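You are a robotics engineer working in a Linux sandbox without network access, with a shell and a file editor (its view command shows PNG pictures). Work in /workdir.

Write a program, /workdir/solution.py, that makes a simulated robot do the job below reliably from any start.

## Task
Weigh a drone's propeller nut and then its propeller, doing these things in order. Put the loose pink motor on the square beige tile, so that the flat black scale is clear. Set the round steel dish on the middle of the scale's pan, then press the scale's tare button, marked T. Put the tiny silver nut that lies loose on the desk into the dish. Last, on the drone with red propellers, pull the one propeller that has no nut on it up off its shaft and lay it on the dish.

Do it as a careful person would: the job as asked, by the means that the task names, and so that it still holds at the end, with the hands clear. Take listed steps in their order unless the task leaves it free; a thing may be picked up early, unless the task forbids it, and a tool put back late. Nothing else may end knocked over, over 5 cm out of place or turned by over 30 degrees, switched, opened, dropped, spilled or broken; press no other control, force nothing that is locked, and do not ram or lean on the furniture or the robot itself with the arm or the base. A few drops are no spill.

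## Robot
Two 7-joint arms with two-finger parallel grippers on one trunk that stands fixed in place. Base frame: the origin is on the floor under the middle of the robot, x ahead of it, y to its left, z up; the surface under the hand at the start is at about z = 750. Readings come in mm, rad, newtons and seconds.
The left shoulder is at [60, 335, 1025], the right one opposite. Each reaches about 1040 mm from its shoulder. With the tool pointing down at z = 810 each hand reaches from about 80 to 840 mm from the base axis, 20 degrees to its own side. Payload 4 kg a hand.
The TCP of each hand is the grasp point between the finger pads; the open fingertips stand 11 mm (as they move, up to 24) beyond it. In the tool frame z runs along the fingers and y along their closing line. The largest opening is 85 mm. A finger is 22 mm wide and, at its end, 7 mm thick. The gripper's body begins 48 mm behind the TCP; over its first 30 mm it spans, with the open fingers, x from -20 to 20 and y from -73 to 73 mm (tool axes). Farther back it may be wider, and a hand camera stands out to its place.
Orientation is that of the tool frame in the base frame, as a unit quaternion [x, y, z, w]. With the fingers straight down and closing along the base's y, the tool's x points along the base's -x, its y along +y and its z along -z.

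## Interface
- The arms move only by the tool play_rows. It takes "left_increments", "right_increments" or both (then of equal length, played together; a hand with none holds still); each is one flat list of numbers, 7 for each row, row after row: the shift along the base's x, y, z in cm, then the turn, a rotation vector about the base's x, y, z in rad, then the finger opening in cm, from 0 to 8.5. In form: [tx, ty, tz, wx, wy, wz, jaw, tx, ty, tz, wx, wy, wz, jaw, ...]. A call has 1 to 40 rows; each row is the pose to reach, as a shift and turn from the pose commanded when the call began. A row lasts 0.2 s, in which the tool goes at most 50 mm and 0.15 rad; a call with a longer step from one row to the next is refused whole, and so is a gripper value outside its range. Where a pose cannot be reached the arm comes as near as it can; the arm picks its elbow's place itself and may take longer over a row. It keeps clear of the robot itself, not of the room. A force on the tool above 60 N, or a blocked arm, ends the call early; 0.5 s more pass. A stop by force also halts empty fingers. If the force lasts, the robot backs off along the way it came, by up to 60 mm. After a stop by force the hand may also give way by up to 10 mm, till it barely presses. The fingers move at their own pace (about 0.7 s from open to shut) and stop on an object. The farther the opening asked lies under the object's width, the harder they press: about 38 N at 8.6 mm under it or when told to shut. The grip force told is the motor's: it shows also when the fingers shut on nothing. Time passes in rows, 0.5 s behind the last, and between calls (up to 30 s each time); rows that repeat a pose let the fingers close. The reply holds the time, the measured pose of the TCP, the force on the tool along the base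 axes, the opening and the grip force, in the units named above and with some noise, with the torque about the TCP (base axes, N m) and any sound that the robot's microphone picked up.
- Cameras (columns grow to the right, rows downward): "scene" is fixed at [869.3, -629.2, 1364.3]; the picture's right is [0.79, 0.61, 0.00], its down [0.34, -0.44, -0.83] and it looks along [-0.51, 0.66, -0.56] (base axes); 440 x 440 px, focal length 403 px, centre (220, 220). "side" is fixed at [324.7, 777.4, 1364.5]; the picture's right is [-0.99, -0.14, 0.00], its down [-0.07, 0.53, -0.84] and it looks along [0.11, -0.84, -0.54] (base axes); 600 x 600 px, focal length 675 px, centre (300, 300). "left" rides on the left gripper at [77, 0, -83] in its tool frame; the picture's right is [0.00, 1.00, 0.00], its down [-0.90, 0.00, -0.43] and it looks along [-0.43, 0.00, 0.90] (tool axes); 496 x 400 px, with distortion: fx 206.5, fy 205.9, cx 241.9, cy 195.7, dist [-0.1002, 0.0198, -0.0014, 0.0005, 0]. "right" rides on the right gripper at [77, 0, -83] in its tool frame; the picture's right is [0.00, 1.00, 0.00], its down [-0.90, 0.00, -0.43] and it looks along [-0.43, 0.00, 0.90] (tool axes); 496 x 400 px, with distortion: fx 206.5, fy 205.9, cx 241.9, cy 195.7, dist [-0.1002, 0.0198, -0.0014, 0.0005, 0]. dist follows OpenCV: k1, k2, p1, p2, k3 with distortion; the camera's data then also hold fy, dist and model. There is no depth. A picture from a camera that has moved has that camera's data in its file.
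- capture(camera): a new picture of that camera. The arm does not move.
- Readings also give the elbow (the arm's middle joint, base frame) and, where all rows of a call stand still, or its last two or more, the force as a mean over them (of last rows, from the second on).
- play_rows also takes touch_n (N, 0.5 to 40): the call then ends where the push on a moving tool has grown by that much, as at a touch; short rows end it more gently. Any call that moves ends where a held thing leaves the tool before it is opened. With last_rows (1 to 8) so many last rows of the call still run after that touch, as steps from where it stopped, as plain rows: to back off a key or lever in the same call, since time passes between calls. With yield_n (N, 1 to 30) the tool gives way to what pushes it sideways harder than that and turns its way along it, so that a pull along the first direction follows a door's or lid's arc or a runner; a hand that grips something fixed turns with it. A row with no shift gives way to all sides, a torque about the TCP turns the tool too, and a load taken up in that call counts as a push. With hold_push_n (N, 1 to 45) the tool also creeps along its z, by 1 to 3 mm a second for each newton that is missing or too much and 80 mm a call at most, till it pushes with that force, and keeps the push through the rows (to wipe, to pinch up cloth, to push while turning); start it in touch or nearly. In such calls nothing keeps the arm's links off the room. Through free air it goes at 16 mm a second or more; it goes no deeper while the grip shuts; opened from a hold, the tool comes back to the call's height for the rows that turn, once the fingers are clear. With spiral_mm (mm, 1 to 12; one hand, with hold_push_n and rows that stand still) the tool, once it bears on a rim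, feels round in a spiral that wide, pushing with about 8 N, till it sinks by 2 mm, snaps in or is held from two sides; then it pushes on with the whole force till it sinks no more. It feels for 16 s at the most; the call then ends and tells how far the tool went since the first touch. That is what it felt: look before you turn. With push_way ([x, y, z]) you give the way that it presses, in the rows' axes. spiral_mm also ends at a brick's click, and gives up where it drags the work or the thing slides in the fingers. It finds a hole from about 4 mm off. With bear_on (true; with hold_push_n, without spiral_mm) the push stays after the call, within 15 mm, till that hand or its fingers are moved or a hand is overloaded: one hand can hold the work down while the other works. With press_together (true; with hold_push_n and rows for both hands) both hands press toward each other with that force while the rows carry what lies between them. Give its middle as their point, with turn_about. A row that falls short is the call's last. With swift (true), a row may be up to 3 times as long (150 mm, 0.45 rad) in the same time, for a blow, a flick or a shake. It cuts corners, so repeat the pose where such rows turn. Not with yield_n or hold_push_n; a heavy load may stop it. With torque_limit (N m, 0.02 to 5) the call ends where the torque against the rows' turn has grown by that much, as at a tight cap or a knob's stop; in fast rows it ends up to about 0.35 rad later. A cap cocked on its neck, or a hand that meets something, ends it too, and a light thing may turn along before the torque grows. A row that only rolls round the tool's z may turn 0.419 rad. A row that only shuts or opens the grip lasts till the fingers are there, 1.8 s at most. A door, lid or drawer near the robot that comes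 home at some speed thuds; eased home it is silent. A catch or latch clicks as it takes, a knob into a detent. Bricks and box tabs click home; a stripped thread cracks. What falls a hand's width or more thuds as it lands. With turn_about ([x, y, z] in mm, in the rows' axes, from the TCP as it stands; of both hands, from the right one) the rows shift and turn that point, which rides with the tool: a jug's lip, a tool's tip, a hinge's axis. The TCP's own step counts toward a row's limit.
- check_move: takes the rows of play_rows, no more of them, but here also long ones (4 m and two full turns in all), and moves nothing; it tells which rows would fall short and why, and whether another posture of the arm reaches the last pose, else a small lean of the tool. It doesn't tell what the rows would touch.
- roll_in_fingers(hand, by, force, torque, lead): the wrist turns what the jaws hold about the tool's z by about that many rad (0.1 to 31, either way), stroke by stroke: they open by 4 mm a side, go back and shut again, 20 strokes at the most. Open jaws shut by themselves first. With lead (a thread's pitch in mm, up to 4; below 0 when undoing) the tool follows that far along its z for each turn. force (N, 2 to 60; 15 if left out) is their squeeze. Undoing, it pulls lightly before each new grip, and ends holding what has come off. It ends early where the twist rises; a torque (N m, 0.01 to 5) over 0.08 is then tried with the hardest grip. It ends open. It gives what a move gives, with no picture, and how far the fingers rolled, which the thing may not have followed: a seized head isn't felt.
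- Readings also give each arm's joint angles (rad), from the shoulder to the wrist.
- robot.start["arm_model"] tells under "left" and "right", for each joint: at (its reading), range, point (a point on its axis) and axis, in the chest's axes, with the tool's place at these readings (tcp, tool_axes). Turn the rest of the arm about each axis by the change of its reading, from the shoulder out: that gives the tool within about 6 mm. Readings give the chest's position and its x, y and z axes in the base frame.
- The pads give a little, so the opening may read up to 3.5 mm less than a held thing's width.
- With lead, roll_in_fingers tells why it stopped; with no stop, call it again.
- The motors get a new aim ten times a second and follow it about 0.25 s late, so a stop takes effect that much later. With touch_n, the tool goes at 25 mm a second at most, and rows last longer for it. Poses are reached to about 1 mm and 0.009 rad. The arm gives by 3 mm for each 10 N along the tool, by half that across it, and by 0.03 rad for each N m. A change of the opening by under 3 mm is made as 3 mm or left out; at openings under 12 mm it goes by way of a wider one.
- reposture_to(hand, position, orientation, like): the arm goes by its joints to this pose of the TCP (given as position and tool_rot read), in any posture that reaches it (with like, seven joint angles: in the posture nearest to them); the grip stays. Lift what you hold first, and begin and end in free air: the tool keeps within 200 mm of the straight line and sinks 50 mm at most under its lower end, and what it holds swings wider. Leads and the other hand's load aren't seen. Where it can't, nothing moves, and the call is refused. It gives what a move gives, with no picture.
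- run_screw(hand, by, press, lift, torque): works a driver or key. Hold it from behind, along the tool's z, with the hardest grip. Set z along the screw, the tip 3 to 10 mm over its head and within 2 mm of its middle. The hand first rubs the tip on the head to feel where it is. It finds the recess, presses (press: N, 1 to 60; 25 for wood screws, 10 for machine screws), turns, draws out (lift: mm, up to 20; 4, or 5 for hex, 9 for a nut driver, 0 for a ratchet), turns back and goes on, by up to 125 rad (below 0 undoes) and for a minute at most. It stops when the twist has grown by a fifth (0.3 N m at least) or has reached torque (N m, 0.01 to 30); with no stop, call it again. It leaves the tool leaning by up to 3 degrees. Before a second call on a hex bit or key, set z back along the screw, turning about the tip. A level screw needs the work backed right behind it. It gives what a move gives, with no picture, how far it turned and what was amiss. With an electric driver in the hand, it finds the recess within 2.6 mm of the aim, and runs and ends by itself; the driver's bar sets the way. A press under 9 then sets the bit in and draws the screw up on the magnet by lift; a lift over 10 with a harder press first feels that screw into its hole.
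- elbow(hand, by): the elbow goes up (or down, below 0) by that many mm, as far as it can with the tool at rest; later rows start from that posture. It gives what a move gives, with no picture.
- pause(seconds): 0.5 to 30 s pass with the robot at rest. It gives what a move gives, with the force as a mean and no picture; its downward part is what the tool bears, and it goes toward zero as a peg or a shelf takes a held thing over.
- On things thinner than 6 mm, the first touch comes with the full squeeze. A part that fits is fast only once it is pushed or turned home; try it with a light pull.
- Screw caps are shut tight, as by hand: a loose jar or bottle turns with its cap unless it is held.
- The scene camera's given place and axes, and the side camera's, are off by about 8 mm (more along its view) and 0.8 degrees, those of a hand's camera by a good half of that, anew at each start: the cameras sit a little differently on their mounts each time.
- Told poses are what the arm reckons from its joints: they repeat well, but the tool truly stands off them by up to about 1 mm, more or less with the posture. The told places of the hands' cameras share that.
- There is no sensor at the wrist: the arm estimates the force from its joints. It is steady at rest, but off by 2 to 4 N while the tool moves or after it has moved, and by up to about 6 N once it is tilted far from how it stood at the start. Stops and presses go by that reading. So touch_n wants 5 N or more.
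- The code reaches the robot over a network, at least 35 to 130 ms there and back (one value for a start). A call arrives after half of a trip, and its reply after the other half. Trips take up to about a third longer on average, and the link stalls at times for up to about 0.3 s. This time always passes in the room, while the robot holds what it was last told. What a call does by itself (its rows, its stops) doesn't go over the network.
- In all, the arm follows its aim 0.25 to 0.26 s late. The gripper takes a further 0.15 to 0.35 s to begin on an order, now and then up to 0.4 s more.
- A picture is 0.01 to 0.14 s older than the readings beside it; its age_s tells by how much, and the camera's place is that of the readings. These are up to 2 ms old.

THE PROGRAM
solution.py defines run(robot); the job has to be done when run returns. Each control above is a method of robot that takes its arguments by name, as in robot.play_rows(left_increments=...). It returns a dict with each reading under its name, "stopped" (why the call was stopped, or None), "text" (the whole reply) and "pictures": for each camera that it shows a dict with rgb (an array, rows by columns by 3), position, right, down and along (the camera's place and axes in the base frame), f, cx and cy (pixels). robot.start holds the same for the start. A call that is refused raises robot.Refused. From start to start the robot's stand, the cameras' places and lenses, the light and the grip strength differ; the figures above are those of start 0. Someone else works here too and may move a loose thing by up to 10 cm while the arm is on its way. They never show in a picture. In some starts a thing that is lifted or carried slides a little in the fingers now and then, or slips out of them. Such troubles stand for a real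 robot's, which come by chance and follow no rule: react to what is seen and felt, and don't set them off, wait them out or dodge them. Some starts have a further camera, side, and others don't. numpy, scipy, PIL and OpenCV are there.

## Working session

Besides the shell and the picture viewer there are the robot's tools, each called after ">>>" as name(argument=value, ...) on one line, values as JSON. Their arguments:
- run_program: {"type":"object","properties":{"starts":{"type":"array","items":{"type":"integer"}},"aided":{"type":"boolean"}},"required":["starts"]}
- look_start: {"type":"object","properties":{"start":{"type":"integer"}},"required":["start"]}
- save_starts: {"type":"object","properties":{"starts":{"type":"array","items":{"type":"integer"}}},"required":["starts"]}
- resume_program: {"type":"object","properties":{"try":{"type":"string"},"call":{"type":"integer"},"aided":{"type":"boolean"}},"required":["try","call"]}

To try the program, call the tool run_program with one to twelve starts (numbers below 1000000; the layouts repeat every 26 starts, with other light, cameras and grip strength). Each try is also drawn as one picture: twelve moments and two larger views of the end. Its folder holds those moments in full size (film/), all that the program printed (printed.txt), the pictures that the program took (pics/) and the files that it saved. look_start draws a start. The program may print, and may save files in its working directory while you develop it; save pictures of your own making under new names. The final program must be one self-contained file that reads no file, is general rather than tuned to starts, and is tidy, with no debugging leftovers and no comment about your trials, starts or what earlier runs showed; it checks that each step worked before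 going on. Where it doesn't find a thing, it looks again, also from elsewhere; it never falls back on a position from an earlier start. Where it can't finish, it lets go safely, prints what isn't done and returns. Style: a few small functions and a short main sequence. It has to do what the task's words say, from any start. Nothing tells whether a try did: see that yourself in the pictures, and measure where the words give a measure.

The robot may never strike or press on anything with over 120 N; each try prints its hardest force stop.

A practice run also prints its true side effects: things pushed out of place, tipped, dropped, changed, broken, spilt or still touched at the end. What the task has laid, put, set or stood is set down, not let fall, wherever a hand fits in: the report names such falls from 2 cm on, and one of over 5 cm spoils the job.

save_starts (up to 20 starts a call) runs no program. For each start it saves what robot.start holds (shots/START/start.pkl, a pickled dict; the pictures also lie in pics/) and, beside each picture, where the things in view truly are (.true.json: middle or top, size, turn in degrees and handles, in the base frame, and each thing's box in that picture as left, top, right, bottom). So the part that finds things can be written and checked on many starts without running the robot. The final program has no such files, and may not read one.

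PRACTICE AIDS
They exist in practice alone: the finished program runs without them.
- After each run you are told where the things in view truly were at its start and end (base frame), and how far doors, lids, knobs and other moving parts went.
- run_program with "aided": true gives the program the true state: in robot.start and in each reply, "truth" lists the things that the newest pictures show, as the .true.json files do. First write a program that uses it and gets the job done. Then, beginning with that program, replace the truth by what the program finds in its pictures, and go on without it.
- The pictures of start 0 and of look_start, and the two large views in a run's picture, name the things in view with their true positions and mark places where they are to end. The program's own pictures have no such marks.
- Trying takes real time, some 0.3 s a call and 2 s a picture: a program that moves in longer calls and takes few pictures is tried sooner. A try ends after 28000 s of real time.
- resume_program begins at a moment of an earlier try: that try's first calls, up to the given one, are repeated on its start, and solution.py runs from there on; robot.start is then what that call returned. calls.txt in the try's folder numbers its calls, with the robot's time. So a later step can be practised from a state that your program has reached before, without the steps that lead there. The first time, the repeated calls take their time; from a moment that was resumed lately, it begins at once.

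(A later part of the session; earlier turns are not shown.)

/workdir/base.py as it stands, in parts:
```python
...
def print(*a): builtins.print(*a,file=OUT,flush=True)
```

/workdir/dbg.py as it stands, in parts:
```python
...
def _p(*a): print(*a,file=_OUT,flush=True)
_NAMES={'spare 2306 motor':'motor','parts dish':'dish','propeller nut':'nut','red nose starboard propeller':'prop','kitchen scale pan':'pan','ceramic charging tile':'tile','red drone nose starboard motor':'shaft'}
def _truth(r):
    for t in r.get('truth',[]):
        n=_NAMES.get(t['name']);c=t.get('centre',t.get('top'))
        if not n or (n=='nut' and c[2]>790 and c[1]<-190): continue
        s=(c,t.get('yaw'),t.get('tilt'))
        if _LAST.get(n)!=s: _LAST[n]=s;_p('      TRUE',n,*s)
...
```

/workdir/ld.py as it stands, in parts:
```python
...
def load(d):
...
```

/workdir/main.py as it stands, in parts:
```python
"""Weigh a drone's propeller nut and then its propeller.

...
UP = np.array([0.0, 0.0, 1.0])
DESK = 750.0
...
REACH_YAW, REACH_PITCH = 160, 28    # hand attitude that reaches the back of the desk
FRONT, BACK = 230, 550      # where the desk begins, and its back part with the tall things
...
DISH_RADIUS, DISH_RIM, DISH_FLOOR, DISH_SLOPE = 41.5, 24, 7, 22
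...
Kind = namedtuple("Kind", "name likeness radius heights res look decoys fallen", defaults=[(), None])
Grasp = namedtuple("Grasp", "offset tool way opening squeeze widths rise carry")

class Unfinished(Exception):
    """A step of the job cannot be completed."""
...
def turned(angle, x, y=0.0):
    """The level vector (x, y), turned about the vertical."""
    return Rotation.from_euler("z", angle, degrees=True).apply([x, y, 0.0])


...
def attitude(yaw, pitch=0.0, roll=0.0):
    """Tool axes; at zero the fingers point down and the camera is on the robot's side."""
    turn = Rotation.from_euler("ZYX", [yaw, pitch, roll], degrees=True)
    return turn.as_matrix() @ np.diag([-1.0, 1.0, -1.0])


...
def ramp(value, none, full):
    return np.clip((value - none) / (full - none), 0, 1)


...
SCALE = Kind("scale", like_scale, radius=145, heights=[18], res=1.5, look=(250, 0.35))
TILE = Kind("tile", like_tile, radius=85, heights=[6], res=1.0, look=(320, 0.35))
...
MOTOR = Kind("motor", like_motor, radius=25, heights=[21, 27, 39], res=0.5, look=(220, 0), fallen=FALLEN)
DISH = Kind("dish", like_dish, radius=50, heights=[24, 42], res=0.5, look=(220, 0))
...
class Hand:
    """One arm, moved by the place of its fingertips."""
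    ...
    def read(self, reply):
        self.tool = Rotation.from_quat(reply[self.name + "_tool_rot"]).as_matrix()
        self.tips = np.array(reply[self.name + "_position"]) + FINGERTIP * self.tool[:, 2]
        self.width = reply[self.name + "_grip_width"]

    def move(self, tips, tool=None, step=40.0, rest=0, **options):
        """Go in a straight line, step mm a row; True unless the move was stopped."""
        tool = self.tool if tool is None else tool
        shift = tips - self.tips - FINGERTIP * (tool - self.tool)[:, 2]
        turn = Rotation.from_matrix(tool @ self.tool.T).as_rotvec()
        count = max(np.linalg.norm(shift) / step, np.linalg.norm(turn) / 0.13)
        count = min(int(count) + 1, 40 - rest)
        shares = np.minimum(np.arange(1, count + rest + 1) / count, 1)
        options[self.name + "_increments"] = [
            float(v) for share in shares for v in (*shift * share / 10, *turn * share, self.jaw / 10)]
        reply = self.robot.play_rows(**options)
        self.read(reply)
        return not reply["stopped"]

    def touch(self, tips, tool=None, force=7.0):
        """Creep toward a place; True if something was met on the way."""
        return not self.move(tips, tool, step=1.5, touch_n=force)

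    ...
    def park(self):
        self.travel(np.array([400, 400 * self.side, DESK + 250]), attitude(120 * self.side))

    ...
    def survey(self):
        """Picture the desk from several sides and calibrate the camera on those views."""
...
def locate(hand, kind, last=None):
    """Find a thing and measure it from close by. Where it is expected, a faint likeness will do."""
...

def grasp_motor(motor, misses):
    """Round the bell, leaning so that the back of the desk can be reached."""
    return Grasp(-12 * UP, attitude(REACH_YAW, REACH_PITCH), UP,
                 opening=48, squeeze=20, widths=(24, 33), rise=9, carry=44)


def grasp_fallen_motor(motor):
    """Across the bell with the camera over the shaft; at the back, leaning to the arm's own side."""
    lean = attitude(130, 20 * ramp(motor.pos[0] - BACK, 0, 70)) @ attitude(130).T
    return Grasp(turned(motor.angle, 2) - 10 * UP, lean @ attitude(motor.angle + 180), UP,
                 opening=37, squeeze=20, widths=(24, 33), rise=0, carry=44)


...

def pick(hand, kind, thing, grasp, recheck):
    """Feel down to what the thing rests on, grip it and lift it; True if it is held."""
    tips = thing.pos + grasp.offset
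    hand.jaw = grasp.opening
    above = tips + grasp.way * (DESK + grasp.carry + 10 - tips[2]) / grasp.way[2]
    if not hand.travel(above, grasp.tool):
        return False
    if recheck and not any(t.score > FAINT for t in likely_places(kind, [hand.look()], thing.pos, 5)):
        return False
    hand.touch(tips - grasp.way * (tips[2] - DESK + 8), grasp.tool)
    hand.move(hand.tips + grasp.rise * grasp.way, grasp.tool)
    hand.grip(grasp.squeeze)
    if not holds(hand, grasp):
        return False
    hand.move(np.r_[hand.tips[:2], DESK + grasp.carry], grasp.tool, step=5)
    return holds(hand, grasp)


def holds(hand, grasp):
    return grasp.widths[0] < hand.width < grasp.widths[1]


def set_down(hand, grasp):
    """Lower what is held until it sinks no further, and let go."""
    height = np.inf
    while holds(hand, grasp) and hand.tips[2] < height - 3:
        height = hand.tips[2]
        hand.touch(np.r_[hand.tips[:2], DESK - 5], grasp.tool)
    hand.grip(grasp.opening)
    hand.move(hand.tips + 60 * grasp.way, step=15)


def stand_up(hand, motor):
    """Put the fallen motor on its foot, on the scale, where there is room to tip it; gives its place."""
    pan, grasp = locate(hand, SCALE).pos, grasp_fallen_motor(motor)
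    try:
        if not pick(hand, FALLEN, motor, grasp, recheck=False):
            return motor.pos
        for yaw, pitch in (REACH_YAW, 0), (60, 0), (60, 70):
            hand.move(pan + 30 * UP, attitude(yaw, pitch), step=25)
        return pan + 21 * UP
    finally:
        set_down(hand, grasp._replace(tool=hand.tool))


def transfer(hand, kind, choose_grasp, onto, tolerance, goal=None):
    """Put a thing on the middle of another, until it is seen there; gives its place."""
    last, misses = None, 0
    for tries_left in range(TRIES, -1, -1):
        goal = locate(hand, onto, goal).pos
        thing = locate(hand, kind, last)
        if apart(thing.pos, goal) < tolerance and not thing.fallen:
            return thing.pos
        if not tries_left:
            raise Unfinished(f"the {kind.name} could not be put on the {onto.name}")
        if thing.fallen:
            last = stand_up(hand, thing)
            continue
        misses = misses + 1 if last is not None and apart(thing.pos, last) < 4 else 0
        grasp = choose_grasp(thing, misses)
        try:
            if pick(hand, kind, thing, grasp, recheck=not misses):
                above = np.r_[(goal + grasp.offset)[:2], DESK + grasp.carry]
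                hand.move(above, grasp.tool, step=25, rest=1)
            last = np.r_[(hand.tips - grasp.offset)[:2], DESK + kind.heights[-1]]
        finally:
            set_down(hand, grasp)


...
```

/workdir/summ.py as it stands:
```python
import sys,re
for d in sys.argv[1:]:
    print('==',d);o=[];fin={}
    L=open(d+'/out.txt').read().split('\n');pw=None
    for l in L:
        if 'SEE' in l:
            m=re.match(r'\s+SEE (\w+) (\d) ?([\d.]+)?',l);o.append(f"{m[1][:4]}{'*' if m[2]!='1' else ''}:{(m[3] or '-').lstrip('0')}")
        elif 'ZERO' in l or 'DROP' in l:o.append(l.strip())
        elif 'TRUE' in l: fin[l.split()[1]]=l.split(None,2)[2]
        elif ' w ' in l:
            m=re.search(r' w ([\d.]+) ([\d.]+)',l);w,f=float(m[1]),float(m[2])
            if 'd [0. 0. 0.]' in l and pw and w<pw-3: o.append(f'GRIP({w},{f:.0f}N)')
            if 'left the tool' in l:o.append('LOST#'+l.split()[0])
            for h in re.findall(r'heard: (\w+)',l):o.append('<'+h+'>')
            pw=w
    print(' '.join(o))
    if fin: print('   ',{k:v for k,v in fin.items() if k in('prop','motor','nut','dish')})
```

View /workdir/v/a1.png

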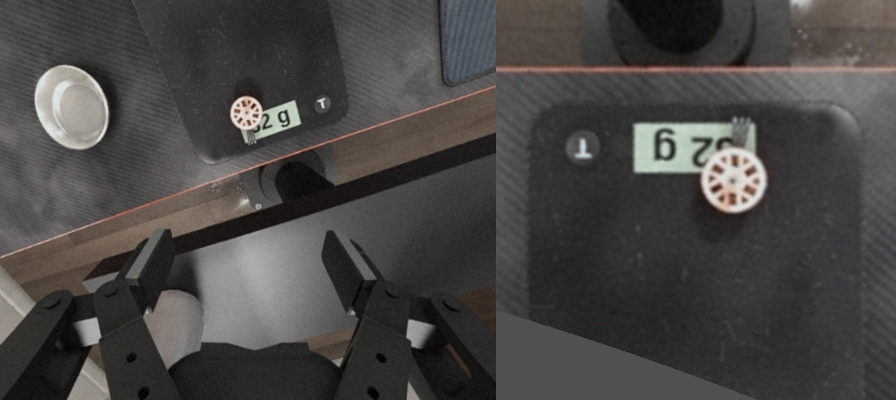

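```bash
cd /workdir && python - <<'EOF'
import json,glob
seen={}
for f in glob.glob('shots/0/pics/*.true.json'):
    d=json.load(open(f))
    L=d if isinstance(d,list) else d.get('things',d)
    for t in L:
        if t['name'] not in seen:
            seen[t['name']]=1;print(t['name'],t.get('centre',t.get('top')),t.get('size'),t.get('foot_top_z'))
EOF
cp main.py main_v2.py
python - <<'EOF'
s=open('/workdir/main.py').read()
def rep(a,b):
    global s
    assert s.count(a)==1,a
    s=s.replace(a,b)
rep('''Grasp = namedtuple("Grasp", "offset tool way opening squeeze widths rise carry")''',
'''Grasp = namedtuple("Grasp", "offset tool way opening squeeze widths rise carry final", defaults=[None])''')
rep('''    def move(self, tips, tool=None, step=40.0, rest=0, **options):
        """Go in a straight line, step mm a row; True unless the move was stopped."""
        tool = self.tool if tool is None else tool
''','''    def rows(self, tips, tool, step=40.0, rest=0):
        """A straight line to a pose, step mm a row, and some rows at rest there."""
''')
rep('''        options[self.name + "_increments"] = [
            float(v) for share in shares for v in (*shift * share / 10, *turn * share, self.jaw / 10)]
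        reply = self.robot.play_rows(**options)
        self.read(reply)
''','''        rows = [(*shift * share / 10, *turn * share, self.jaw / 10) for share in shares]
        return {self.name + "_increments": np.ravel(rows).tolist()}

    def reaches(self, tips, tool):
        return "fall short" not in self.robot.check_move(**self.rows(tips, tool))["text"]

    def move(self, tips, tool=None, step=40.0, rest=0, **options):
        """Go in a straight line; True unless the move was stopped."""
        rows = self.rows(tips, self.tool if tool is None else tool, step, rest)
        reply = self.robot.play_rows(**rows, **options)
        self.read(reply)
''')
a=s.index('def grasp_motor');b=s.index('def pick(')
s=s[:a]+'''def motor_grasps(motor):
    """Round the bell, leaning so that the back of the desk can be reached, if need be after a swing."""
    for yaw in (REACH_YAW,) if motor.pos[0] > BACK else (REACH_YAW, 10, 50):
        yield Grasp(-12 * UP, attitude(yaw, REACH_PITCH), UP, opening=48, squeeze=20, widths=(24, 33),
                    rise=9, carry=44, final=attitude(REACH_YAW, REACH_PITCH))


def fallen_motor_grasp(motor):
    """Across the bell with the camera over the shaft; at the back, leaning to the arm's own side."""
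    lean = attitude(130, 20 * ramp(motor.pos[0] - BACK, 0, 70)) @ attitude(130).T
    return Grasp(turned(motor.angle, 2) - 10 * UP, lean @ attitude(motor.angle + 180), UP,
                 opening=37, squeeze=20, widths=(24, 33), rise=0, carry=44)


def dish_grasps(dish):
    """By its sloping wall."""
    for yaw in 170, 110, 50:
        tool = attitude(yaw, 0, DISH_SLOPE)
        yield Grasp(turned(yaw - 90, DISH_RADIUS - 6.5) - 12 * UP, tool, -tool[:, 2],
                    opening=28, squeeze=0, widths=(3, 11), rise=3, carry=55)


def nut_grasps(nut):
    """From straight above."""
    for yaw in -90, -135, -180, -45:
        yield Grasp(0 * UP, attitude(yaw), UP,
                    opening=24, squeeze=4.5, widths=(6.2, 13), rise=1.5, carry=50)


def propeller_grasps(propeller):
    """By its hub, with the fingers on either side of one blade."""
    for yaw in propeller.angle % 60 - np.array([120, 180, 240]):
        blade = yaw if round((yaw - propeller.angle) / 60) % 2 == 0 else yaw + 180
        yield Grasp(turned(blade, 9.5) - 8 * UP, attitude(yaw), UP,
                    opening=22, squeeze=9, widths=(11.5, 17), rise=2, carry=66)


'''+s[b:]
rep('''    height = np.inf
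    while holds(hand, grasp) and hand.tips[2] < height - 3:
        height = hand.tips[2]
        hand.touch(np.r_[hand.tips[:2], DESK - 5], grasp.tool)
''','''    height, bottom, tool = np.inf, np.r_[hand.tips[:2], DESK - 5], hand.tool
    while holds(hand, grasp) and hand.tips[2] < height - 3:
        height = hand.tips[2]
        hand.touch(bottom, tool)
''')
rep('grasp_fallen_motor(motor)\n','fallen_motor_grasp(motor)\n')
rep('set_down(hand, grasp._replace(tool=hand.tool))','set_down(hand, grasp)')
rep('def transfer(hand, kind, choose_grasp,','def transfer(hand, kind, grasps,')
rep('''        grasp = choose_grasp(thing, misses)
''','''        grasp = choose(hand, thing, grasps, misses)
''')
rep('hand.move(above, grasp.tool, step=25, rest=1)','hand.move(above, grasp.final, step=25, rest=1)')
rep('''def pick(''','''def choose(hand, thing, grasps, misses):
    """A grasp that the arm can reach, another one after each miss."""
    within_reach = [g for g in grasps(thing) if hand.reaches(thing.pos + g.offset, g.tool)]
    if not within_reach:
        raise Unfinished("it lies out of reach")
    return within_reach[misses % len(within_reach)]


def pick(''')
for k in 'motor','dish','nut','propeller':
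    rep(f' grasp_{k},',f' {k}_grasps,')
open('/workdir/main.py','w').write(s)
d=open('/workdir/dbg.py').read()
d=d.replace("            _truth(r)\n            return r","            if name=='check_move': _p('  CHECK',r['text'][:150])\n            _truth(r)\n            return r")
open('/workdir/dbg.py','w').write(d)
EOF
cat main.py dbg.py > solution.py; python -m pyflakes main.py
```

```text
spare 2306 motor [390.0, 50.0, 774.0] [22.0, 39.0, 12.0] [768.0, 780.0]
ceramic charging tile [750.0, -10.0, 756.0] [100.0, 100.0] None
parts dish [380.0, 240.0, 762.0] [84.0, 82.0, 24.0] [750.0, 774.0]
kitchen scale pan [398.0, 50.0, 768.0] [146.0, 140.0] None
kitchen scale tare button [294.0, -5.0, 769.0] None None
propeller nut [410.0, -100.0, 754.0] [8.0, 10.0, 7.0] [750.0, 757.0]
nut dish [380.0, 240.0, 757.0] [49.0, 49.0] None
red drone nose starboard motor [365.0, -241.0, 776.0] None None
red nose starboard propeller [358.0, -250.0, 786.0] [107.0, 109.0, 8.0] [782.0, 790.0]
red drone nose strap tab [426.0, -303.0, 796.0] None None
red tail starboard propeller [494.0, -251.0, 786.0] [103.0, 111.0, 8.0] [782.0, 790.0]
red drone nose battery strap [422.0, -328.0, 790.0] None None
tied strap bundle [481.0, -203.0, 770.0] [52.0, 82.0, 32.0] [753.0, 788.0]
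red drone tail starboard motor [497.0, -263.0, 776.0] None None
red drone power socket [515.0, -351.0, 807.0] None None
python3.13: No module named pyflakes
```

>>> run_program(starts=[28,27,20], aided=true)

```text
start 28: the program ran to its end; ended at 351 s after 172 calls; force stops 0; side effects: none; picture: runs/023_start28/film.png
truly, at the start (base frame, mm): spare 2306 motor middle [390.0, 100.0, 774.0], turned -90.0 degrees; ceramic charging tile top [750.0, 40.0, 756.0], turned -90.0 degrees; parts dish middle [380.0, 290.0, 762.0], turned -90.0 degrees; kitchen scale pan top [398.0, 100.0, 768.0], turned -90.0 degrees; kitchen scale tare button middle [294.0, 45.0, 769.0], slid to -0.0 (shut 0.0, open 2.0); propeller nut middle [410.0, -50.0, 754.0], turned -90.0 degrees; nut dish top [380.0, 290.0, 757.0], turned -90.0 degrees; red drone nose starboard motor middle [365.0, -191.0, 776.0], turned to 0.0 degrees (shut 0.0, open 360.0); yellow battery middle [545.0, 200.0, 768.0], turned -90.0 degrees; spare 2306 motor bell middle [398.0, 100.0, 787.0], turned to 0.0 degrees (shut 0.0, open 360.0); yellow battery red lead middle [551.0, 99.0, 762.0]; battery checker middle [565.0, 300.0, 766.0], turned 0.0 degrees; yellow battery black lead middle [543.0, 99.0, 758.0]; blue battery middle [635.0, 200.0, 766.0], turned -90.0 degrees; red drone power socket middle [515.0, -301.0, 807.0], turned to 8.0 degrees (shut -15.0, open 45.0); propeller nut middle [497.0, -213.0, 794.0], turned -90.0 degrees
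truly, at the end (base frame, mm): spare 2306 motor middle [743.0, 35.0, 762.0], turned -76.0 degrees; ceramic charging tile top [750.0, 40.0, 756.0], turned -90.0 degrees; parts dish middle [400.0, 103.0, 780.0], turned -88.0 degrees; kitchen scale pan top [398.0, 100.0, 768.0], turned -90.0 degrees; kitchen scale tare button middle [294.0, 45.0, 769.0], slid to -0.0 (shut 0.0, open 2.0); propeller nut middle [399.0, 104.0, 779.0], turned -90.0 degrees; nut dish top [400.0, 103.0, 775.0], turned -88.0 degrees; red drone nose starboard motor middle [365.0, -191.0, 776.0], turned to -4.0 degrees (shut 0.0, open 360.0); propeller nut middle [373.0, -424.0, 795.0], turned -91.0 degrees; amber nose starboard propeller middle [377.0, -412.0, 788.0], turned -91.0 degrees; propeller nut middle [336.0, -369.0, 793.0], turned -88.0 degrees; propeller nut middle [469.0, -389.0, 793.0], turned -89.0 degrees; amber drone nose strap tab middle [434.0, -507.0, 810.0], turned to -0.0 degrees (shut 0.0, open 70.0); red drone tail strap tab middle [458.0, -334.0, 797.0], turned to -0.0 degrees (shut 0.0, open 70.0); red nose port propeller middle [341.0, -380.0, 785.0], turned -88.0 degrees; red tail port propeller middle [464.0, -378.0, 785.0], turned -89.0 degrees
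truly, parts that move: kitchen scale tare button slides from 0 (shut) to 2 (open) mm: -0 at the start, -0 to 1.6 on the way, -0 at the end; red drone nose starboard motor turns from 0 (shut) to 360 (open) degrees: 0 at the start, -4.3 to 2.2 on the way, -4 at the end; spare 2306 motor bell turns from 0 (shut) to 360 (open) degrees: 0 at the start, 0 to 5.5 on the way, 5.3 at the end; red drone power socket turns from -15 (shut) to 45 (open) degrees: 8 at the start, 8 to 8 on the way, 8 at the end; amber drone nose strap tab turns from 0 (shut) to 70 (open) degrees: -0 at the start, -0 to -0 on the way, -0 at the end; red drone tail strap tab turns from 0 (shut) to 70 (open) degrees: -0 at the start, -0 to -0 on the way, -0 at the end; charger stop button slides from 0 (shut) to 2 (open) mm: -0 at the start, -0 to -0 on the way, -0 at the end; charger start button slides from 0 (shut) to 2 (open) mm: -0 at the start, -0 to -0 on the way, -0 at the end

start 27: the program ran to its end; ended at 373 s after 181 calls; force stops 0; side effects: none; picture: runs/023_start27/film.png
truly, at the start (base frame, mm): spare 2306 motor middle [440.0, 50.0, 774.0], turned -90.0 degrees; ceramic charging tile top [800.0, -10.0, 756.0], turned -90.0 degrees; parts dish middle [430.0, 240.0, 762.0], turned -90.0 degrees; kitchen scale pan top [448.0, 50.0, 768.0], turned -90.0 degrees; kitchen scale tare button middle [344.0, -5.0, 769.0], slid to -0.0 (shut 0.0, open 2.0); propeller nut middle [460.0, -100.0, 754.0], turned -90.0 degrees; nut dish top [430.0, 240.0, 757.0], turned -90.0 degrees; red drone nose starboard motor middle [415.0, -241.0, 776.0], turned to 0.0 degrees (shut 0.0, open 360.0); red drone nose strap tab middle [476.0, -303.0, 796.0], turned to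 -0.0 degrees (shut 0.0, open 70.0); spare 2306 motor bell middle [448.0, 50.0, 787.0], turned to 0.0 degrees (shut 0.0, open 360.0); red drone nose battery strap middle [472.0, -328.0, 790.0], slid to -0.0 (shut -3.0, open 3.0); propeller nut middle [547.0, -263.0, 794.0], turned -90.0 degrees; red nose starboard propeller middle [408.0, -250.0, 786.0], turned -90.0 degrees; red drone power socket middle [565.0, -351.0, 807.0], turned to 8.0 degrees (shut -15.0, open 45.0); red drone tail battery strap middle [511.0, -360.0, 792.0], slid to -0.0 (shut -3.0, open 3.0); red tail starboard propeller middle [544.0, -251.0, 786.0], turned -90.0 degrees
truly, at the end (base frame, mm): spare 2306 motor middle [789.0, -12.0, 762.0], turned -89.0 degrees; ceramic charging tile top [800.0, -10.0, 756.0], turned -90.0 degrees; parts dish middle [450.0, 53.0, 780.0], turned -90.0 degrees; kitchen scale pan top [448.0, 50.0, 768.0], turned -90.0 degrees; kitchen scale tare button middle [344.0, -5.0, 769.0], slid to -0.0 (shut 0.0, open 2.0); propeller nut middle [450.0, 52.0, 779.0], turned -85.0 degrees; nut dish top [450.0, 53.0, 775.0], turned -90.0 degrees; red drone nose starboard motor middle [414.0, -241.0, 776.0], turned to -2.0 degrees (shut 0.0, open 360.0); propeller nut middle [386.0, -419.0, 793.0], turned -89.0 degrees; red nose port propeller middle [390.0, -431.0, 785.0], turned -89.0 degrees; propeller nut middle [423.0, -474.0, 795.0], turned -90.0 degrees; amber nose starboard propeller middle [427.0, -462.0, 788.0], turned -90.0 degrees; red drone nose port motor middle [386.0, -419.0, 775.0], turned to 0.3 degrees (shut 0.0, open 360.0); red drone tail strap tab middle [507.0, -384.0, 797.0], turned to -0.0 degrees (shut 0.0, open 70.0); red drone nose battery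 strap middle [472.0, -327.0, 790.0], slid to -0.0 (shut -3.0, open 3.0); red drone nose strap tab middle [476.0, -302.0, 796.0], turned to -0.0 degrees (shut 0.0, open 70.0)
truly, parts that move: kitchen scale tare button slides from 0 (shut) to 2 (open) mm: -0 at the start, -0 to 1.5 on the way, -0 at the end; red drone nose starboard motor turns from 0 (shut) to 360 (open) degrees: 0 at the start, -3.3 to 0.9 on the way, -2 at the end; red drone nose strap tab turns from 0 (shut) to 70 (open) degrees: -0 at the start, -0 to -0 on the way, -0 at the end; spare 2306 motor bell turns from 0 (shut) to 360 (open) degrees: 0 at the start, -0.9 to 0 on the way, -0.7 at the end; red drone nose battery strap slides from -3 (shut) to 3 (open) mm: -0 at the start, -0 to -0 on the way, -0 at the end; red drone power socket turns from -15 (shut) to 45 (open) degrees: 8 at the start, 8 to 8 on the way, 8 at the end; red drone tail battery strap slides from -3 (shut) to 3 (open) mm: -0 at the start, -0 to -0 on the way, -0 at the end; red drone tail strap tab turns from 0 (shut) to 70 (open) degrees: -0 at the start, -0 to -0 on the way, -0 at the end

start 20: the program ran to its end; ended at 323 s after 155 calls; force stops 0; side effects: none; picture: runs/023_start20/film.png
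truly, at the start (base frame, mm): spare 2306 motor middle [390.0, 100.0, 774.0], turned -90.0 degrees; ceramic charging tile top [750.0, 40.0, 756.0], turned -90.0 degrees; parts dish middle [380.0, 290.0, 762.0], turned -90.0 degrees; kitchen scale pan top [398.0, 100.0, 768.0], turned -90.0 degrees; kitchen scale tare button middle [294.0, 45.0, 769.0], slid to -0.0 (shut 0.0, open 2.0); propeller nut middle [410.0, -50.0, 754.0], turned -90.0 degrees; nut dish top [380.0, 290.0, 757.0], turned -90.0 degrees; red drone nose starboard motor middle [365.0, -191.0, 776.0], turned to 0.0 degrees (shut 0.0, open 360.0); propeller nut middle [497.0, -213.0, 794.0], turned -90.0 degrees; yellow battery middle [545.0, 200.0, 768.0], turned -90.0 degrees; red tail starboard propeller middle [494.0, -201.0, 786.0], turned -90.0 degrees; red drone power socket middle [515.0, -301.0, 807.0], turned to 8.0 degrees (shut -15.0, open 45.0); red drone tail starboard motor middle [497.0, -213.0, 776.0], turned to -0.3 degrees (shut 0.0, open 360.0); battery checker middle [565.0, 300.0, 766.0], turned 0.0 degrees; red drone nose strap tab middle [427.0, -253.0, 796.0], turned to -0.0 degrees (shut 0.0, open 70.0); tied strap bundle middle [481.0, -153.0, 770.0], turned -88.0 degrees
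truly, at the end (base frame, mm): spare 2306 motor middle [742.0, 40.0, 762.0], turned -91.0 degrees; ceramic charging tile top [750.0, 40.0, 756.0], turned -90.0 degrees; parts dish middle [400.0, 103.0, 780.0], turned -88.0 degrees; kitchen scale pan top [398.0, 100.0, 768.0], turned -90.0 degrees; kitchen scale tare button middle [294.0, 45.0, 769.0], slid to -0.0 (shut 0.0, open 2.0); propeller nut middle [400.0, 105.0, 779.0], turned -90.0 degrees; nut dish top [400.0, 103.0, 775.0], turned -88.0 degrees; red drone nose starboard motor middle [365.0, -191.0, 776.0], turned to -5.1 degrees (shut 0.0, open 360.0); propeller nut middle [373.0, -424.0, 795.0], turned -90.0 degrees; amber nose starboard propeller middle [377.0, -412.0, 788.0], turned -90.0 degrees; propeller nut middle [468.0, -390.0, 793.0], turned -90.0 degrees; amber drone nose strap tab middle [434.0, -507.0, 810.0], turned to -0.0 degrees (shut 0.0, open 70.0); propeller nut middle [335.0, -369.0, 793.0], turned -89.0 degrees; red drone tail strap tab middle [457.0, -334.0, 797.0], turned to -0.0 degrees (shut 0.0, open 70.0); red tail port propeller middle [464.0, -378.0, 786.0], turned -90.0 degrees; red nose port propeller middle [340.0, -380.0, 785.0], turned -89.0 degrees
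truly, parts that move: kitchen scale tare button slides from 0 (shut) to 2 (open) mm: -0 at the start, -0 to 1.6 on the way, -0 at the end; red drone nose starboard motor turns from 0 (shut) to 360 (open) degrees: 0 at the start, -5.1 to 0 on the way, -5.1 at the end; red drone power socket turns from -15 (shut) to 45 (open) degrees: 8 at the start, 8 to 8 on the way, 8 at the end; red drone tail starboard motor turns from 0 (shut) to 360 (open) degrees: -0.3 at the start, -0.3 to 1.2 on the way, 1.2 at the end; red drone nose strap tab turns from 0 (shut) to 70 (open) degrees: -0 at the start, -0 to -0 on the way, -0 at the end; amber drone nose strap tab turns from 0 (shut) to 70 (open) degrees: -0 at the start, -0 to -0 on the way, -0 at the end; red drone tail strap tab turns from 0 (shut) to 70 (open) degrees: -0 at the start, -0 to -0 on the way, -0 at the end; spare 2306 motor bell turns from 0 (shut) to 360 (open) degrees: 0 at the start, -0.5 to 0.7 on the way, 0.7 at the end
```

```bash
cd /workdir && python summ.py runs/023_*; grep -h "CHECK\|out of reach" runs/023_*/out.txt | cut -c1-200 | sort | uniq -c; grep -v "TRUE tile" runs/023_start28/out.txt | sed -n 44,75p | cut -c1-180
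```

```text
== runs/023_start20
tile*:.87 tile:.84 moto*:1.02 moto:1.03 moto:.88 GRIP(28.8,35N) tile:.88 moto:.92 scal*:1.00 scal:1.20 dish*:.96 dish:.97 dish:.77 GRIP(6.0,35N) scal:1.19 dish:.99 scal:1.30 <click> scal:1.31 ZERO True dish:.98 nut*:.80 nut:.86 nut:.79 GRIP(9.6,22N) dish:.98 nut:.80 dish:.99 prop*:.69 prop:1.00 prop:.88 GRIP(13.6,21N) <pop> dish:.94 prop:1.12
    {'motor': '[742.0, 40.0, 762.0] -91.0 0', 'dish': '[400.0, 103.0, 780.0] -88.0 0', 'nut': '[400.0, 105.0, 779.0] -90.0 0', 'prop': '[393.0, 95.0, 793.0] -88.0 0'}
== runs/023_start27
tile*:.87 tile:.86 moto*:1.01 moto:1.09 moto:.98 GRIP(28.8,29N) tile:.88 moto:.99 scal*:.88 scal:1.13 dish*:.95 dish:.97 dish:.74 GRIP(6.0,35N) scal:1.16 dish:.99 scal:1.00 <click> scal:1.25 ZERO True dish:.99 nut*:.85 nut:.86 nut:.78 GRIP(4.8,0N) dish:.98 nut:.78 nut:.85 nut:.85 nut:.77 GRIP(9.5,25N) dish:.98 nut:.79 dish:.99 prop*:.81 prop:1.00 prop:.88 GRIP(13.5,13N) <pop> dish:.94 prop:.98
    {'motor': '[789.0, -12.0, 762.0] -89.0 0', 'dish': '[450.0, 53.0, 780.0] -90.0 0', 'nut': '[450.0, 52.0, 779.0] -85.0 0', 'prop': '[442.0, 44.0, 793.0] -90.0 0'}
== runs/023_start28
tile*:.87 tile:.84 moto*:.96 moto:.99 moto:- tile:.84 moto:1.04 moto:1.06 moto:.96 GRIP(28.6,23N) tile:.86 moto:.98 scal*:.93 scal:1.16 dish*:.96 dish:.98 dish:.76 GRIP(6.1,23N) scal:1.01 dish:.99 scal:1.18 <click> scal:1.19 ZERO True dish:.99 nut*:.82 nut:.85 nut:.78 GRIP(9.5,16N) dish:.99 nut:.79 dish:.99 prop*:.68 prop:.98 prop:.87 GRIP(13.6,10N) <pop> dish:.94 prop:1.07
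    {'motor': '[743.0, 35.0, 762.0] -76.0 0', 'dish': '[400.0, 103.0, 780.0] -88.0 0', 'nut': '[399.0, 104.0, 779.0] -90.0 0', 'prop': '[391.0, 94.0, 793.0] -89.0 0'}
     46   CHECK every row is in reach
  SEE tile 1 0.84 [750.  38. 756.] 0 
  33 l 57.6 [331.4, 123.4, 973.9] d [-277.3   73.7    3.4] w 85.3 0.0 Fz 0.7
  34 l 60.6 [331.8, 122.4, 919.2] d [  0.4  -0.4 -55.4] w 85.3 0.0 Fz 1.7
  look 10 [ 394.3  103.  1007.6]
  SEE motor 1 1.04 [456.3  51.1 777. ] 0  | 0.21 [345.8 148.1 771. ] 0 
  36 l 67.1 [389.4, 75.0, 918.4] d [ 57.5 -47.4   0. ] w 85.3 0.1 Fz 0.4
  37 l 68.3 [388.8, 74.7, 906.6] d [ -0.1   0.  -11.9] w 85.3 0.1 Fz 2.4
  look 11 [451.7  54.7 994.6]
  SEE motor 1 1.06 [451.8  54.1 789. ] 0  | 0.25 [537.3  22.6 771. ] 0 
  CHECK every row is in reach
  CHECK every row is in reach
  CHECK every row is in reach
  42 l 74.2 [441.6, 58.0, 904.0] d [ 52.4 -16.8  -2.7] w 48.3 0.2 Fz -0.5
  43 l 78.1 [441.5, 58.3, 825.1] d [ -0.4  -0.1 -78.8] w 48.3 0.0 Fz 0.7
  look 12 [466.8  52.8 932. ]
  SEE motor 1 0.96 [451.8  54.6 789. ] 0 
  45 l 84.2 [441.5, 58.1, 791.8] d [ -0.3  -0.4 -61.9] w 48.3 0.0 Fz -0.2 stopped in row 25 (left hand): the force on the tool changed by as much as 
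  46 l 84.9 [441.1, 58.6, 800.9] d [-0.1 -0.   9. ] w 48.3 0.1 Fz -1.3
  47 l 87.2 [441.0, 58.5, 800.9] d [0. 0. 0.] w 28.6 23.4 Fz -1.5
      TRUE motor [444.0, 52.0, 774.0] -75.0 0
  48 l 88.3 [440.7, 58.6, 815.4] d [ 0.1  0.  14.3] w 28.6 23.9 Fz -0.7
      TRUE motor [443.0, 52.0, 788.0] -75.0 0
  49 l 91.4 [739.7, 41.6, 814.4] d [298.7 -16.7  -0.2] w 28.6 23.6 Fz -0.5
      TRUE motor [742.0, 35.0, 787.0] -75.0 0
  50 l 96.5 [740.5, 41.1, 789.0] d [  0.    0.  -48.2] w 28.6 23.5 Fz 2.0 stopped in row 22 (left hand): the force on the tool changed by as much as 
      TRUE motor [743.0, 35.0, 762.0] -75.0 0
  51 l 98.2 [739.7, 41.1, 789.2] d [ -0.8   0.5 -22.8] w 28.6 23.4 Fz 0.9 stopped in row 6 (left hand): the force on the tool changed by as much as w
      TRUE motor [743.0, 35.0, 762.0] -76.0 0
  52 l 99.8 [739.8, 41.1, 789.1] d [0. 0. 0.] w 48.3 0.0 Fz -0.3
  53 l 101.3 [740.1, 41.9, 848.9] d [ 0.  0. 60.] w 48.3 0.1 Fz -0.8
  54 l 102.7 [739.6, 41.6, 970.8] d [  0.    0.  122.3] w 85.3 0.1 Fz -1.7
  55 l 104.2 [609.6, 48.4, 971.6] d [-130.     6.3    0.4] w 85.3 0.0 Fz -0.3
```

View /workdir/runs/023_start28/film.png

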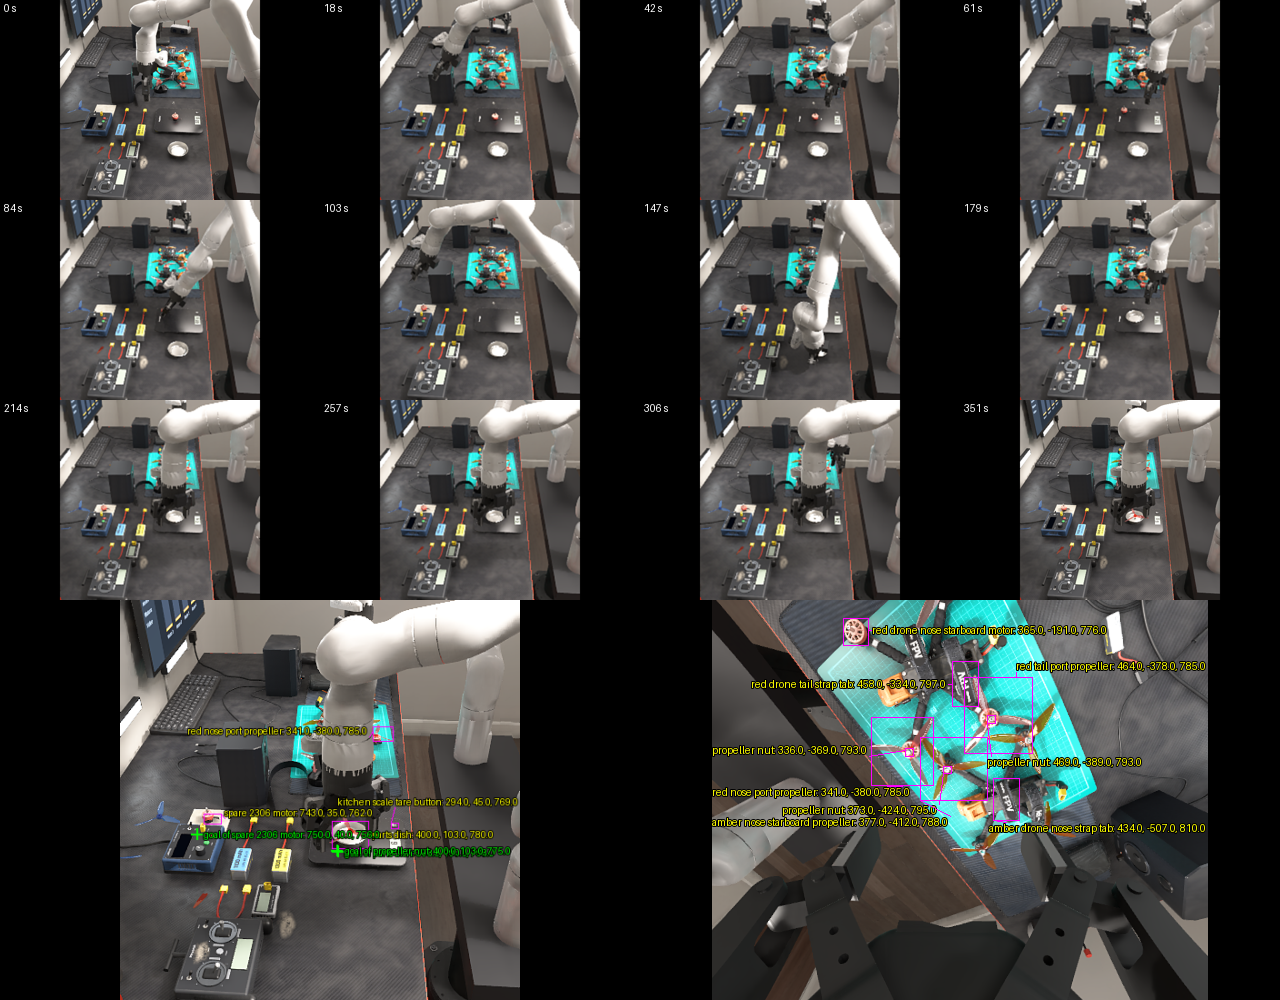

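```bash
cd /workdir && cat main.py dbg.py > solution.py && cat >> solution.py <<'EOF'

def _run(robot):
    left, right = Hand(robot, "left"), Hand(robot, "right")
    right.park(); left.survey()
    pan=locate(left,SCALE).pos
    m=None
    for off in [(-88,20),(-65,68),(-20,68)]:
        t=locate(left,MOTOR,m)
        g=next(motor_grasps(t))
        if pick(left,MOTOR,t,g,False):
            left.move(np.r_[pan[:2]+off,DESK+44],attitude(10,28),step=25,rest=2)
        set_down(left,g)
        _p('STAGED',off)
        left.survey()
        m=transfer(left, MOTOR, motor_grasps, TILE, 20)
    d=None
    for off in [(-95,10),(-40,90)]:
        t=locate(left,DISH,d)
        if d is None: home=t.pos
        g=next(dish_grasps(t))
        if pick(left,DISH,t,g,False):
            left.move(np.r_[(home+g.offset)[:2]+off,DESK+55],step=25,rest=2)
        set_down(left,g)
        _p('STAGED',off)
        left.survey()
        d=transfer(left, DISH, dish_grasps, SCALE, 8)
    left.park()
EOF
```

```text
(no output)
```

>>> run_program(starts=[28,26], aided=true)

```text
start 28: the program ran to its end; ended at 668 s after 304 calls; force stops 0; side effects: none; picture: runs/024_start28/film.png
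truly, at the start (base frame, mm): spare 2306 motor middle [390.0, 100.0, 774.0], turned -90.0 degrees; ceramic charging tile top [750.0, 40.0, 756.0], turned -90.0 degrees; parts dish middle [380.0, 290.0, 762.0], turned -90.0 degrees; kitchen scale pan top [398.0, 100.0, 768.0], turned -90.0 degrees; kitchen scale tare button middle [294.0, 45.0, 769.0], slid to -0.0 (shut 0.0, open 2.0); propeller nut middle [410.0, -50.0, 754.0], turned -90.0 degrees; nut dish top [380.0, 290.0, 757.0], turned -90.0 degrees; red drone nose starboard motor middle [365.0, -191.0, 776.0], turned to 0.0 degrees (shut 0.0, open 360.0); yellow battery middle [545.0, 200.0, 768.0], turned -90.0 degrees; spare 2306 motor bell middle [398.0, 100.0, 787.0], turned to 0.0 degrees (shut 0.0, open 360.0); yellow battery red lead middle [551.0, 99.0, 762.0]; battery checker middle [565.0, 300.0, 766.0], turned 0.0 degrees; yellow battery black lead middle [543.0, 99.0, 758.0]; blue battery middle [635.0, 200.0, 766.0], turned -90.0 degrees; red drone power socket middle [515.0, -301.0, 807.0], turned to 8.0 degrees (shut -15.0, open 45.0); propeller nut middle [497.0, -213.0, 794.0], turned -90.0 degrees
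truly, at the end (base frame, mm): spare 2306 motor middle [743.0, 45.0, 762.0], turned -135.0 degrees; ceramic charging tile top [751.0, 40.0, 756.0], turned -90.0 degrees; parts dish middle [399.0, 103.0, 780.0], turned -88.0 degrees; kitchen scale pan top [398.0, 100.0, 768.0], turned -90.0 degrees; kitchen scale tare button middle [294.0, 45.0, 769.0], slid to -0.0 (shut 0.0, open 2.0); propeller nut middle [410.0, -50.0, 754.0], turned -90.0 degrees; nut dish top [399.0, 103.0, 775.0], turned -88.0 degrees; red drone nose starboard motor middle [365.0, -191.0, 776.0], turned to 0.0 degrees (shut 0.0, open 360.0); propeller nut middle [373.0, -424.0, 795.0], turned -90.0 degrees; amber nose starboard propeller middle [377.0, -412.0, 788.0], turned -90.0 degrees; propeller nut middle [468.0, -391.0, 793.0], turned -90.0 degrees; propeller nut middle [336.0, -369.0, 793.0], turned -89.0 degrees; amber drone nose strap tab middle [434.0, -507.0, 810.0], turned to -0.0 degrees (shut 0.0, open 70.0); red drone tail strap tab middle [457.0, -335.0, 797.0], turned to -0.0 degrees (shut 0.0, open 70.0); red tail port propeller middle [464.0, -379.0, 786.0], turned -90.0 degrees; red nose port propeller middle [340.0, -381.0, 786.0], turned -89.0 degrees
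truly, parts that move: kitchen scale tare button slides from 0 (shut) to 2 (open) mm: -0 at the start, -0 to -0 on the way, -0 at the end; red drone nose starboard motor turns from 0 (shut) to 360 (open) degrees: 0 at the start, 0 to 0 on the way, 0 at the end; spare 2306 motor bell turns from 0 (shut) to 360 (open) degrees: 0 at the start, -10.8 to 0.6 on the way, -8.1 at the end; red drone power socket turns from -15 (shut) to 45 (open) degrees: 8 at the start, 8 to 8 on the way, 8 at the end; amber drone nose strap tab turns from 0 (shut) to 70 (open) degrees: -0 at the start, -0 to -0 on the way, -0 at the end; red drone tail strap tab turns from 0 (shut) to 70 (open) degrees: -0 at the start, -0 to -0 on the way, -0 at the end; charger stop button slides from 0 (shut) to 2 (open) mm: -0 at the start, -0 to -0 on the way, -0 at the end; charger start button slides from 0 (shut) to 2 (open) mm: -0 at the start, -0 to -0 on the way, -0 at the end

start 26: the program ran to its end; ended at 669 s after 288 calls; force stops 0; side effects: none; picture: runs/024_start26/film.png
truly, at the start (base frame, mm): spare 2306 motor middle [390.0, 50.0, 774.0], turned -90.0 degrees; ceramic charging tile top [750.0, -10.0, 756.0], turned -90.0 degrees; parts dish middle [380.0, 240.0, 762.0], turned -90.0 degrees; kitchen scale pan top [398.0, 50.0, 768.0], turned -90.0 degrees; kitchen scale tare button middle [294.0, -5.0, 769.0], slid to -0.0 (shut 0.0, open 2.0); propeller nut middle [410.0, -100.0, 754.0], turned -90.0 degrees; nut dish top [380.0, 240.0, 757.0], turned -90.0 degrees; red drone nose starboard motor middle [365.0, -241.0, 776.0], turned to 0.0 degrees (shut 0.0, open 360.0); propeller nut middle [497.0, -263.0, 794.0], turned -90.0 degrees;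 red tail starboard propeller middle [494.0, -251.0, 786.0], turned -90.0 degrees; red drone power socket middle [515.0, -351.0, 807.0], turned to 8.0 degrees (shut -15.0, open 45.0); red drone nose strap tab middle [426.0, -303.0, 796.0], turned to -0.0 degrees (shut 0.0, open 70.0); red drone tail starboard motor middle [497.0, -263.0, 776.0], turned to -0.3 degrees (shut 0.0, open 360.0); red drone nose battery strap middle [422.0, -328.0, 790.0], slid to -0.0 (shut -3.0, open 3.0); red drone tail battery strap middle [461.0, -360.0, 792.0], slid to -0.0 (shut -3.0, open 3.0); red drone power wires middle [504.0, -356.0, 788.0], turned to -0.0 degrees (shut -10.0, open 10.0)
truly, at the end (base frame, mm): spare 2306 motor middle [757.0, -7.0, 762.0], turned 120.0 degrees; ceramic charging tile top [751.0, -10.0, 756.0], turned -90.0 degrees; parts dish middle [397.0, 53.0, 780.0], turned -87.0 degrees; kitchen scale pan top [398.0, 50.0, 768.0], turned -90.0 degrees; kitchen scale tare button middle [294.0, -5.0, 769.0], slid to -0.0 (shut 0.0, open 2.0); propeller nut middle [410.0, -100.0, 754.0], turned -90.0 degrees; nut dish top [397.0, 53.0, 775.0], turned -87.0 degrees; red drone nose starboard motor middle [365.0, -241.0, 776.0], turned to 0.0 degrees (shut 0.0, open 360.0); red drone tail strap tab middle [457.0, -385.0, 797.0], turned to -0.0 degrees (shut 0.0, open 70.0); propeller nut middle [336.0, -419.0, 793.0], turned -89.0 degrees; propeller nut middle [373.0, -474.0, 795.0], turned -90.0 degrees; red drone tail battery strap middle [461.0, -360.0, 792.0], slid to -0.0 (shut -3.0, open 3.0); propeller nut middle [468.0, -441.0, 793.0], turned -90.0 degrees; red drone nose battery strap middle [422.0, -328.0, 790.0], slid to -0.0 (shut -3.0, open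 3.0); red nose port propeller middle [340.0, -431.0, 786.0], turned -89.0 degrees; red drone nose strap tab middle [426.0, -303.0, 796.0], turned to -0.0 degrees (shut 0.0, open 70.0)
truly, parts that move: kitchen scale tare button slides from 0 (shut) to 2 (open) mm: -0 at the start, -0 to -0 on the way, -0 at the end; red drone nose starboard motor turns from 0 (shut) to 360 (open) degrees: 0 at the start, 0 to 0 on the way, 0 at the end; red drone power socket turns from -15 (shut) to 45 (open) degrees: 8 at the start, 8 to 8 on the way, 8 at the end; red drone nose strap tab turns from 0 (shut) to 70 (open) degrees: -0 at the start, -0 to -0 on the way, -0 at the end; red drone tail starboard motor turns from 0 (shut) to 360 (open) degrees: -0.3 at the start, -0.3 to -0.3 on the way, -0.3 at the end; red drone nose battery strap slides from -3 (shut) to 3 (open) mm: -0 at the start, -0 to -0 on the way, -0 at the end; red drone tail battery strap slides from -3 (shut) to 3 (open) mm: -0 at the start, -0 to -0 on the way, -0 at the end; red drone power wires turns from -10 (shut) to 10 (open) degrees: -0 at the start, -0 to -0 on the way, -0 at the end
```

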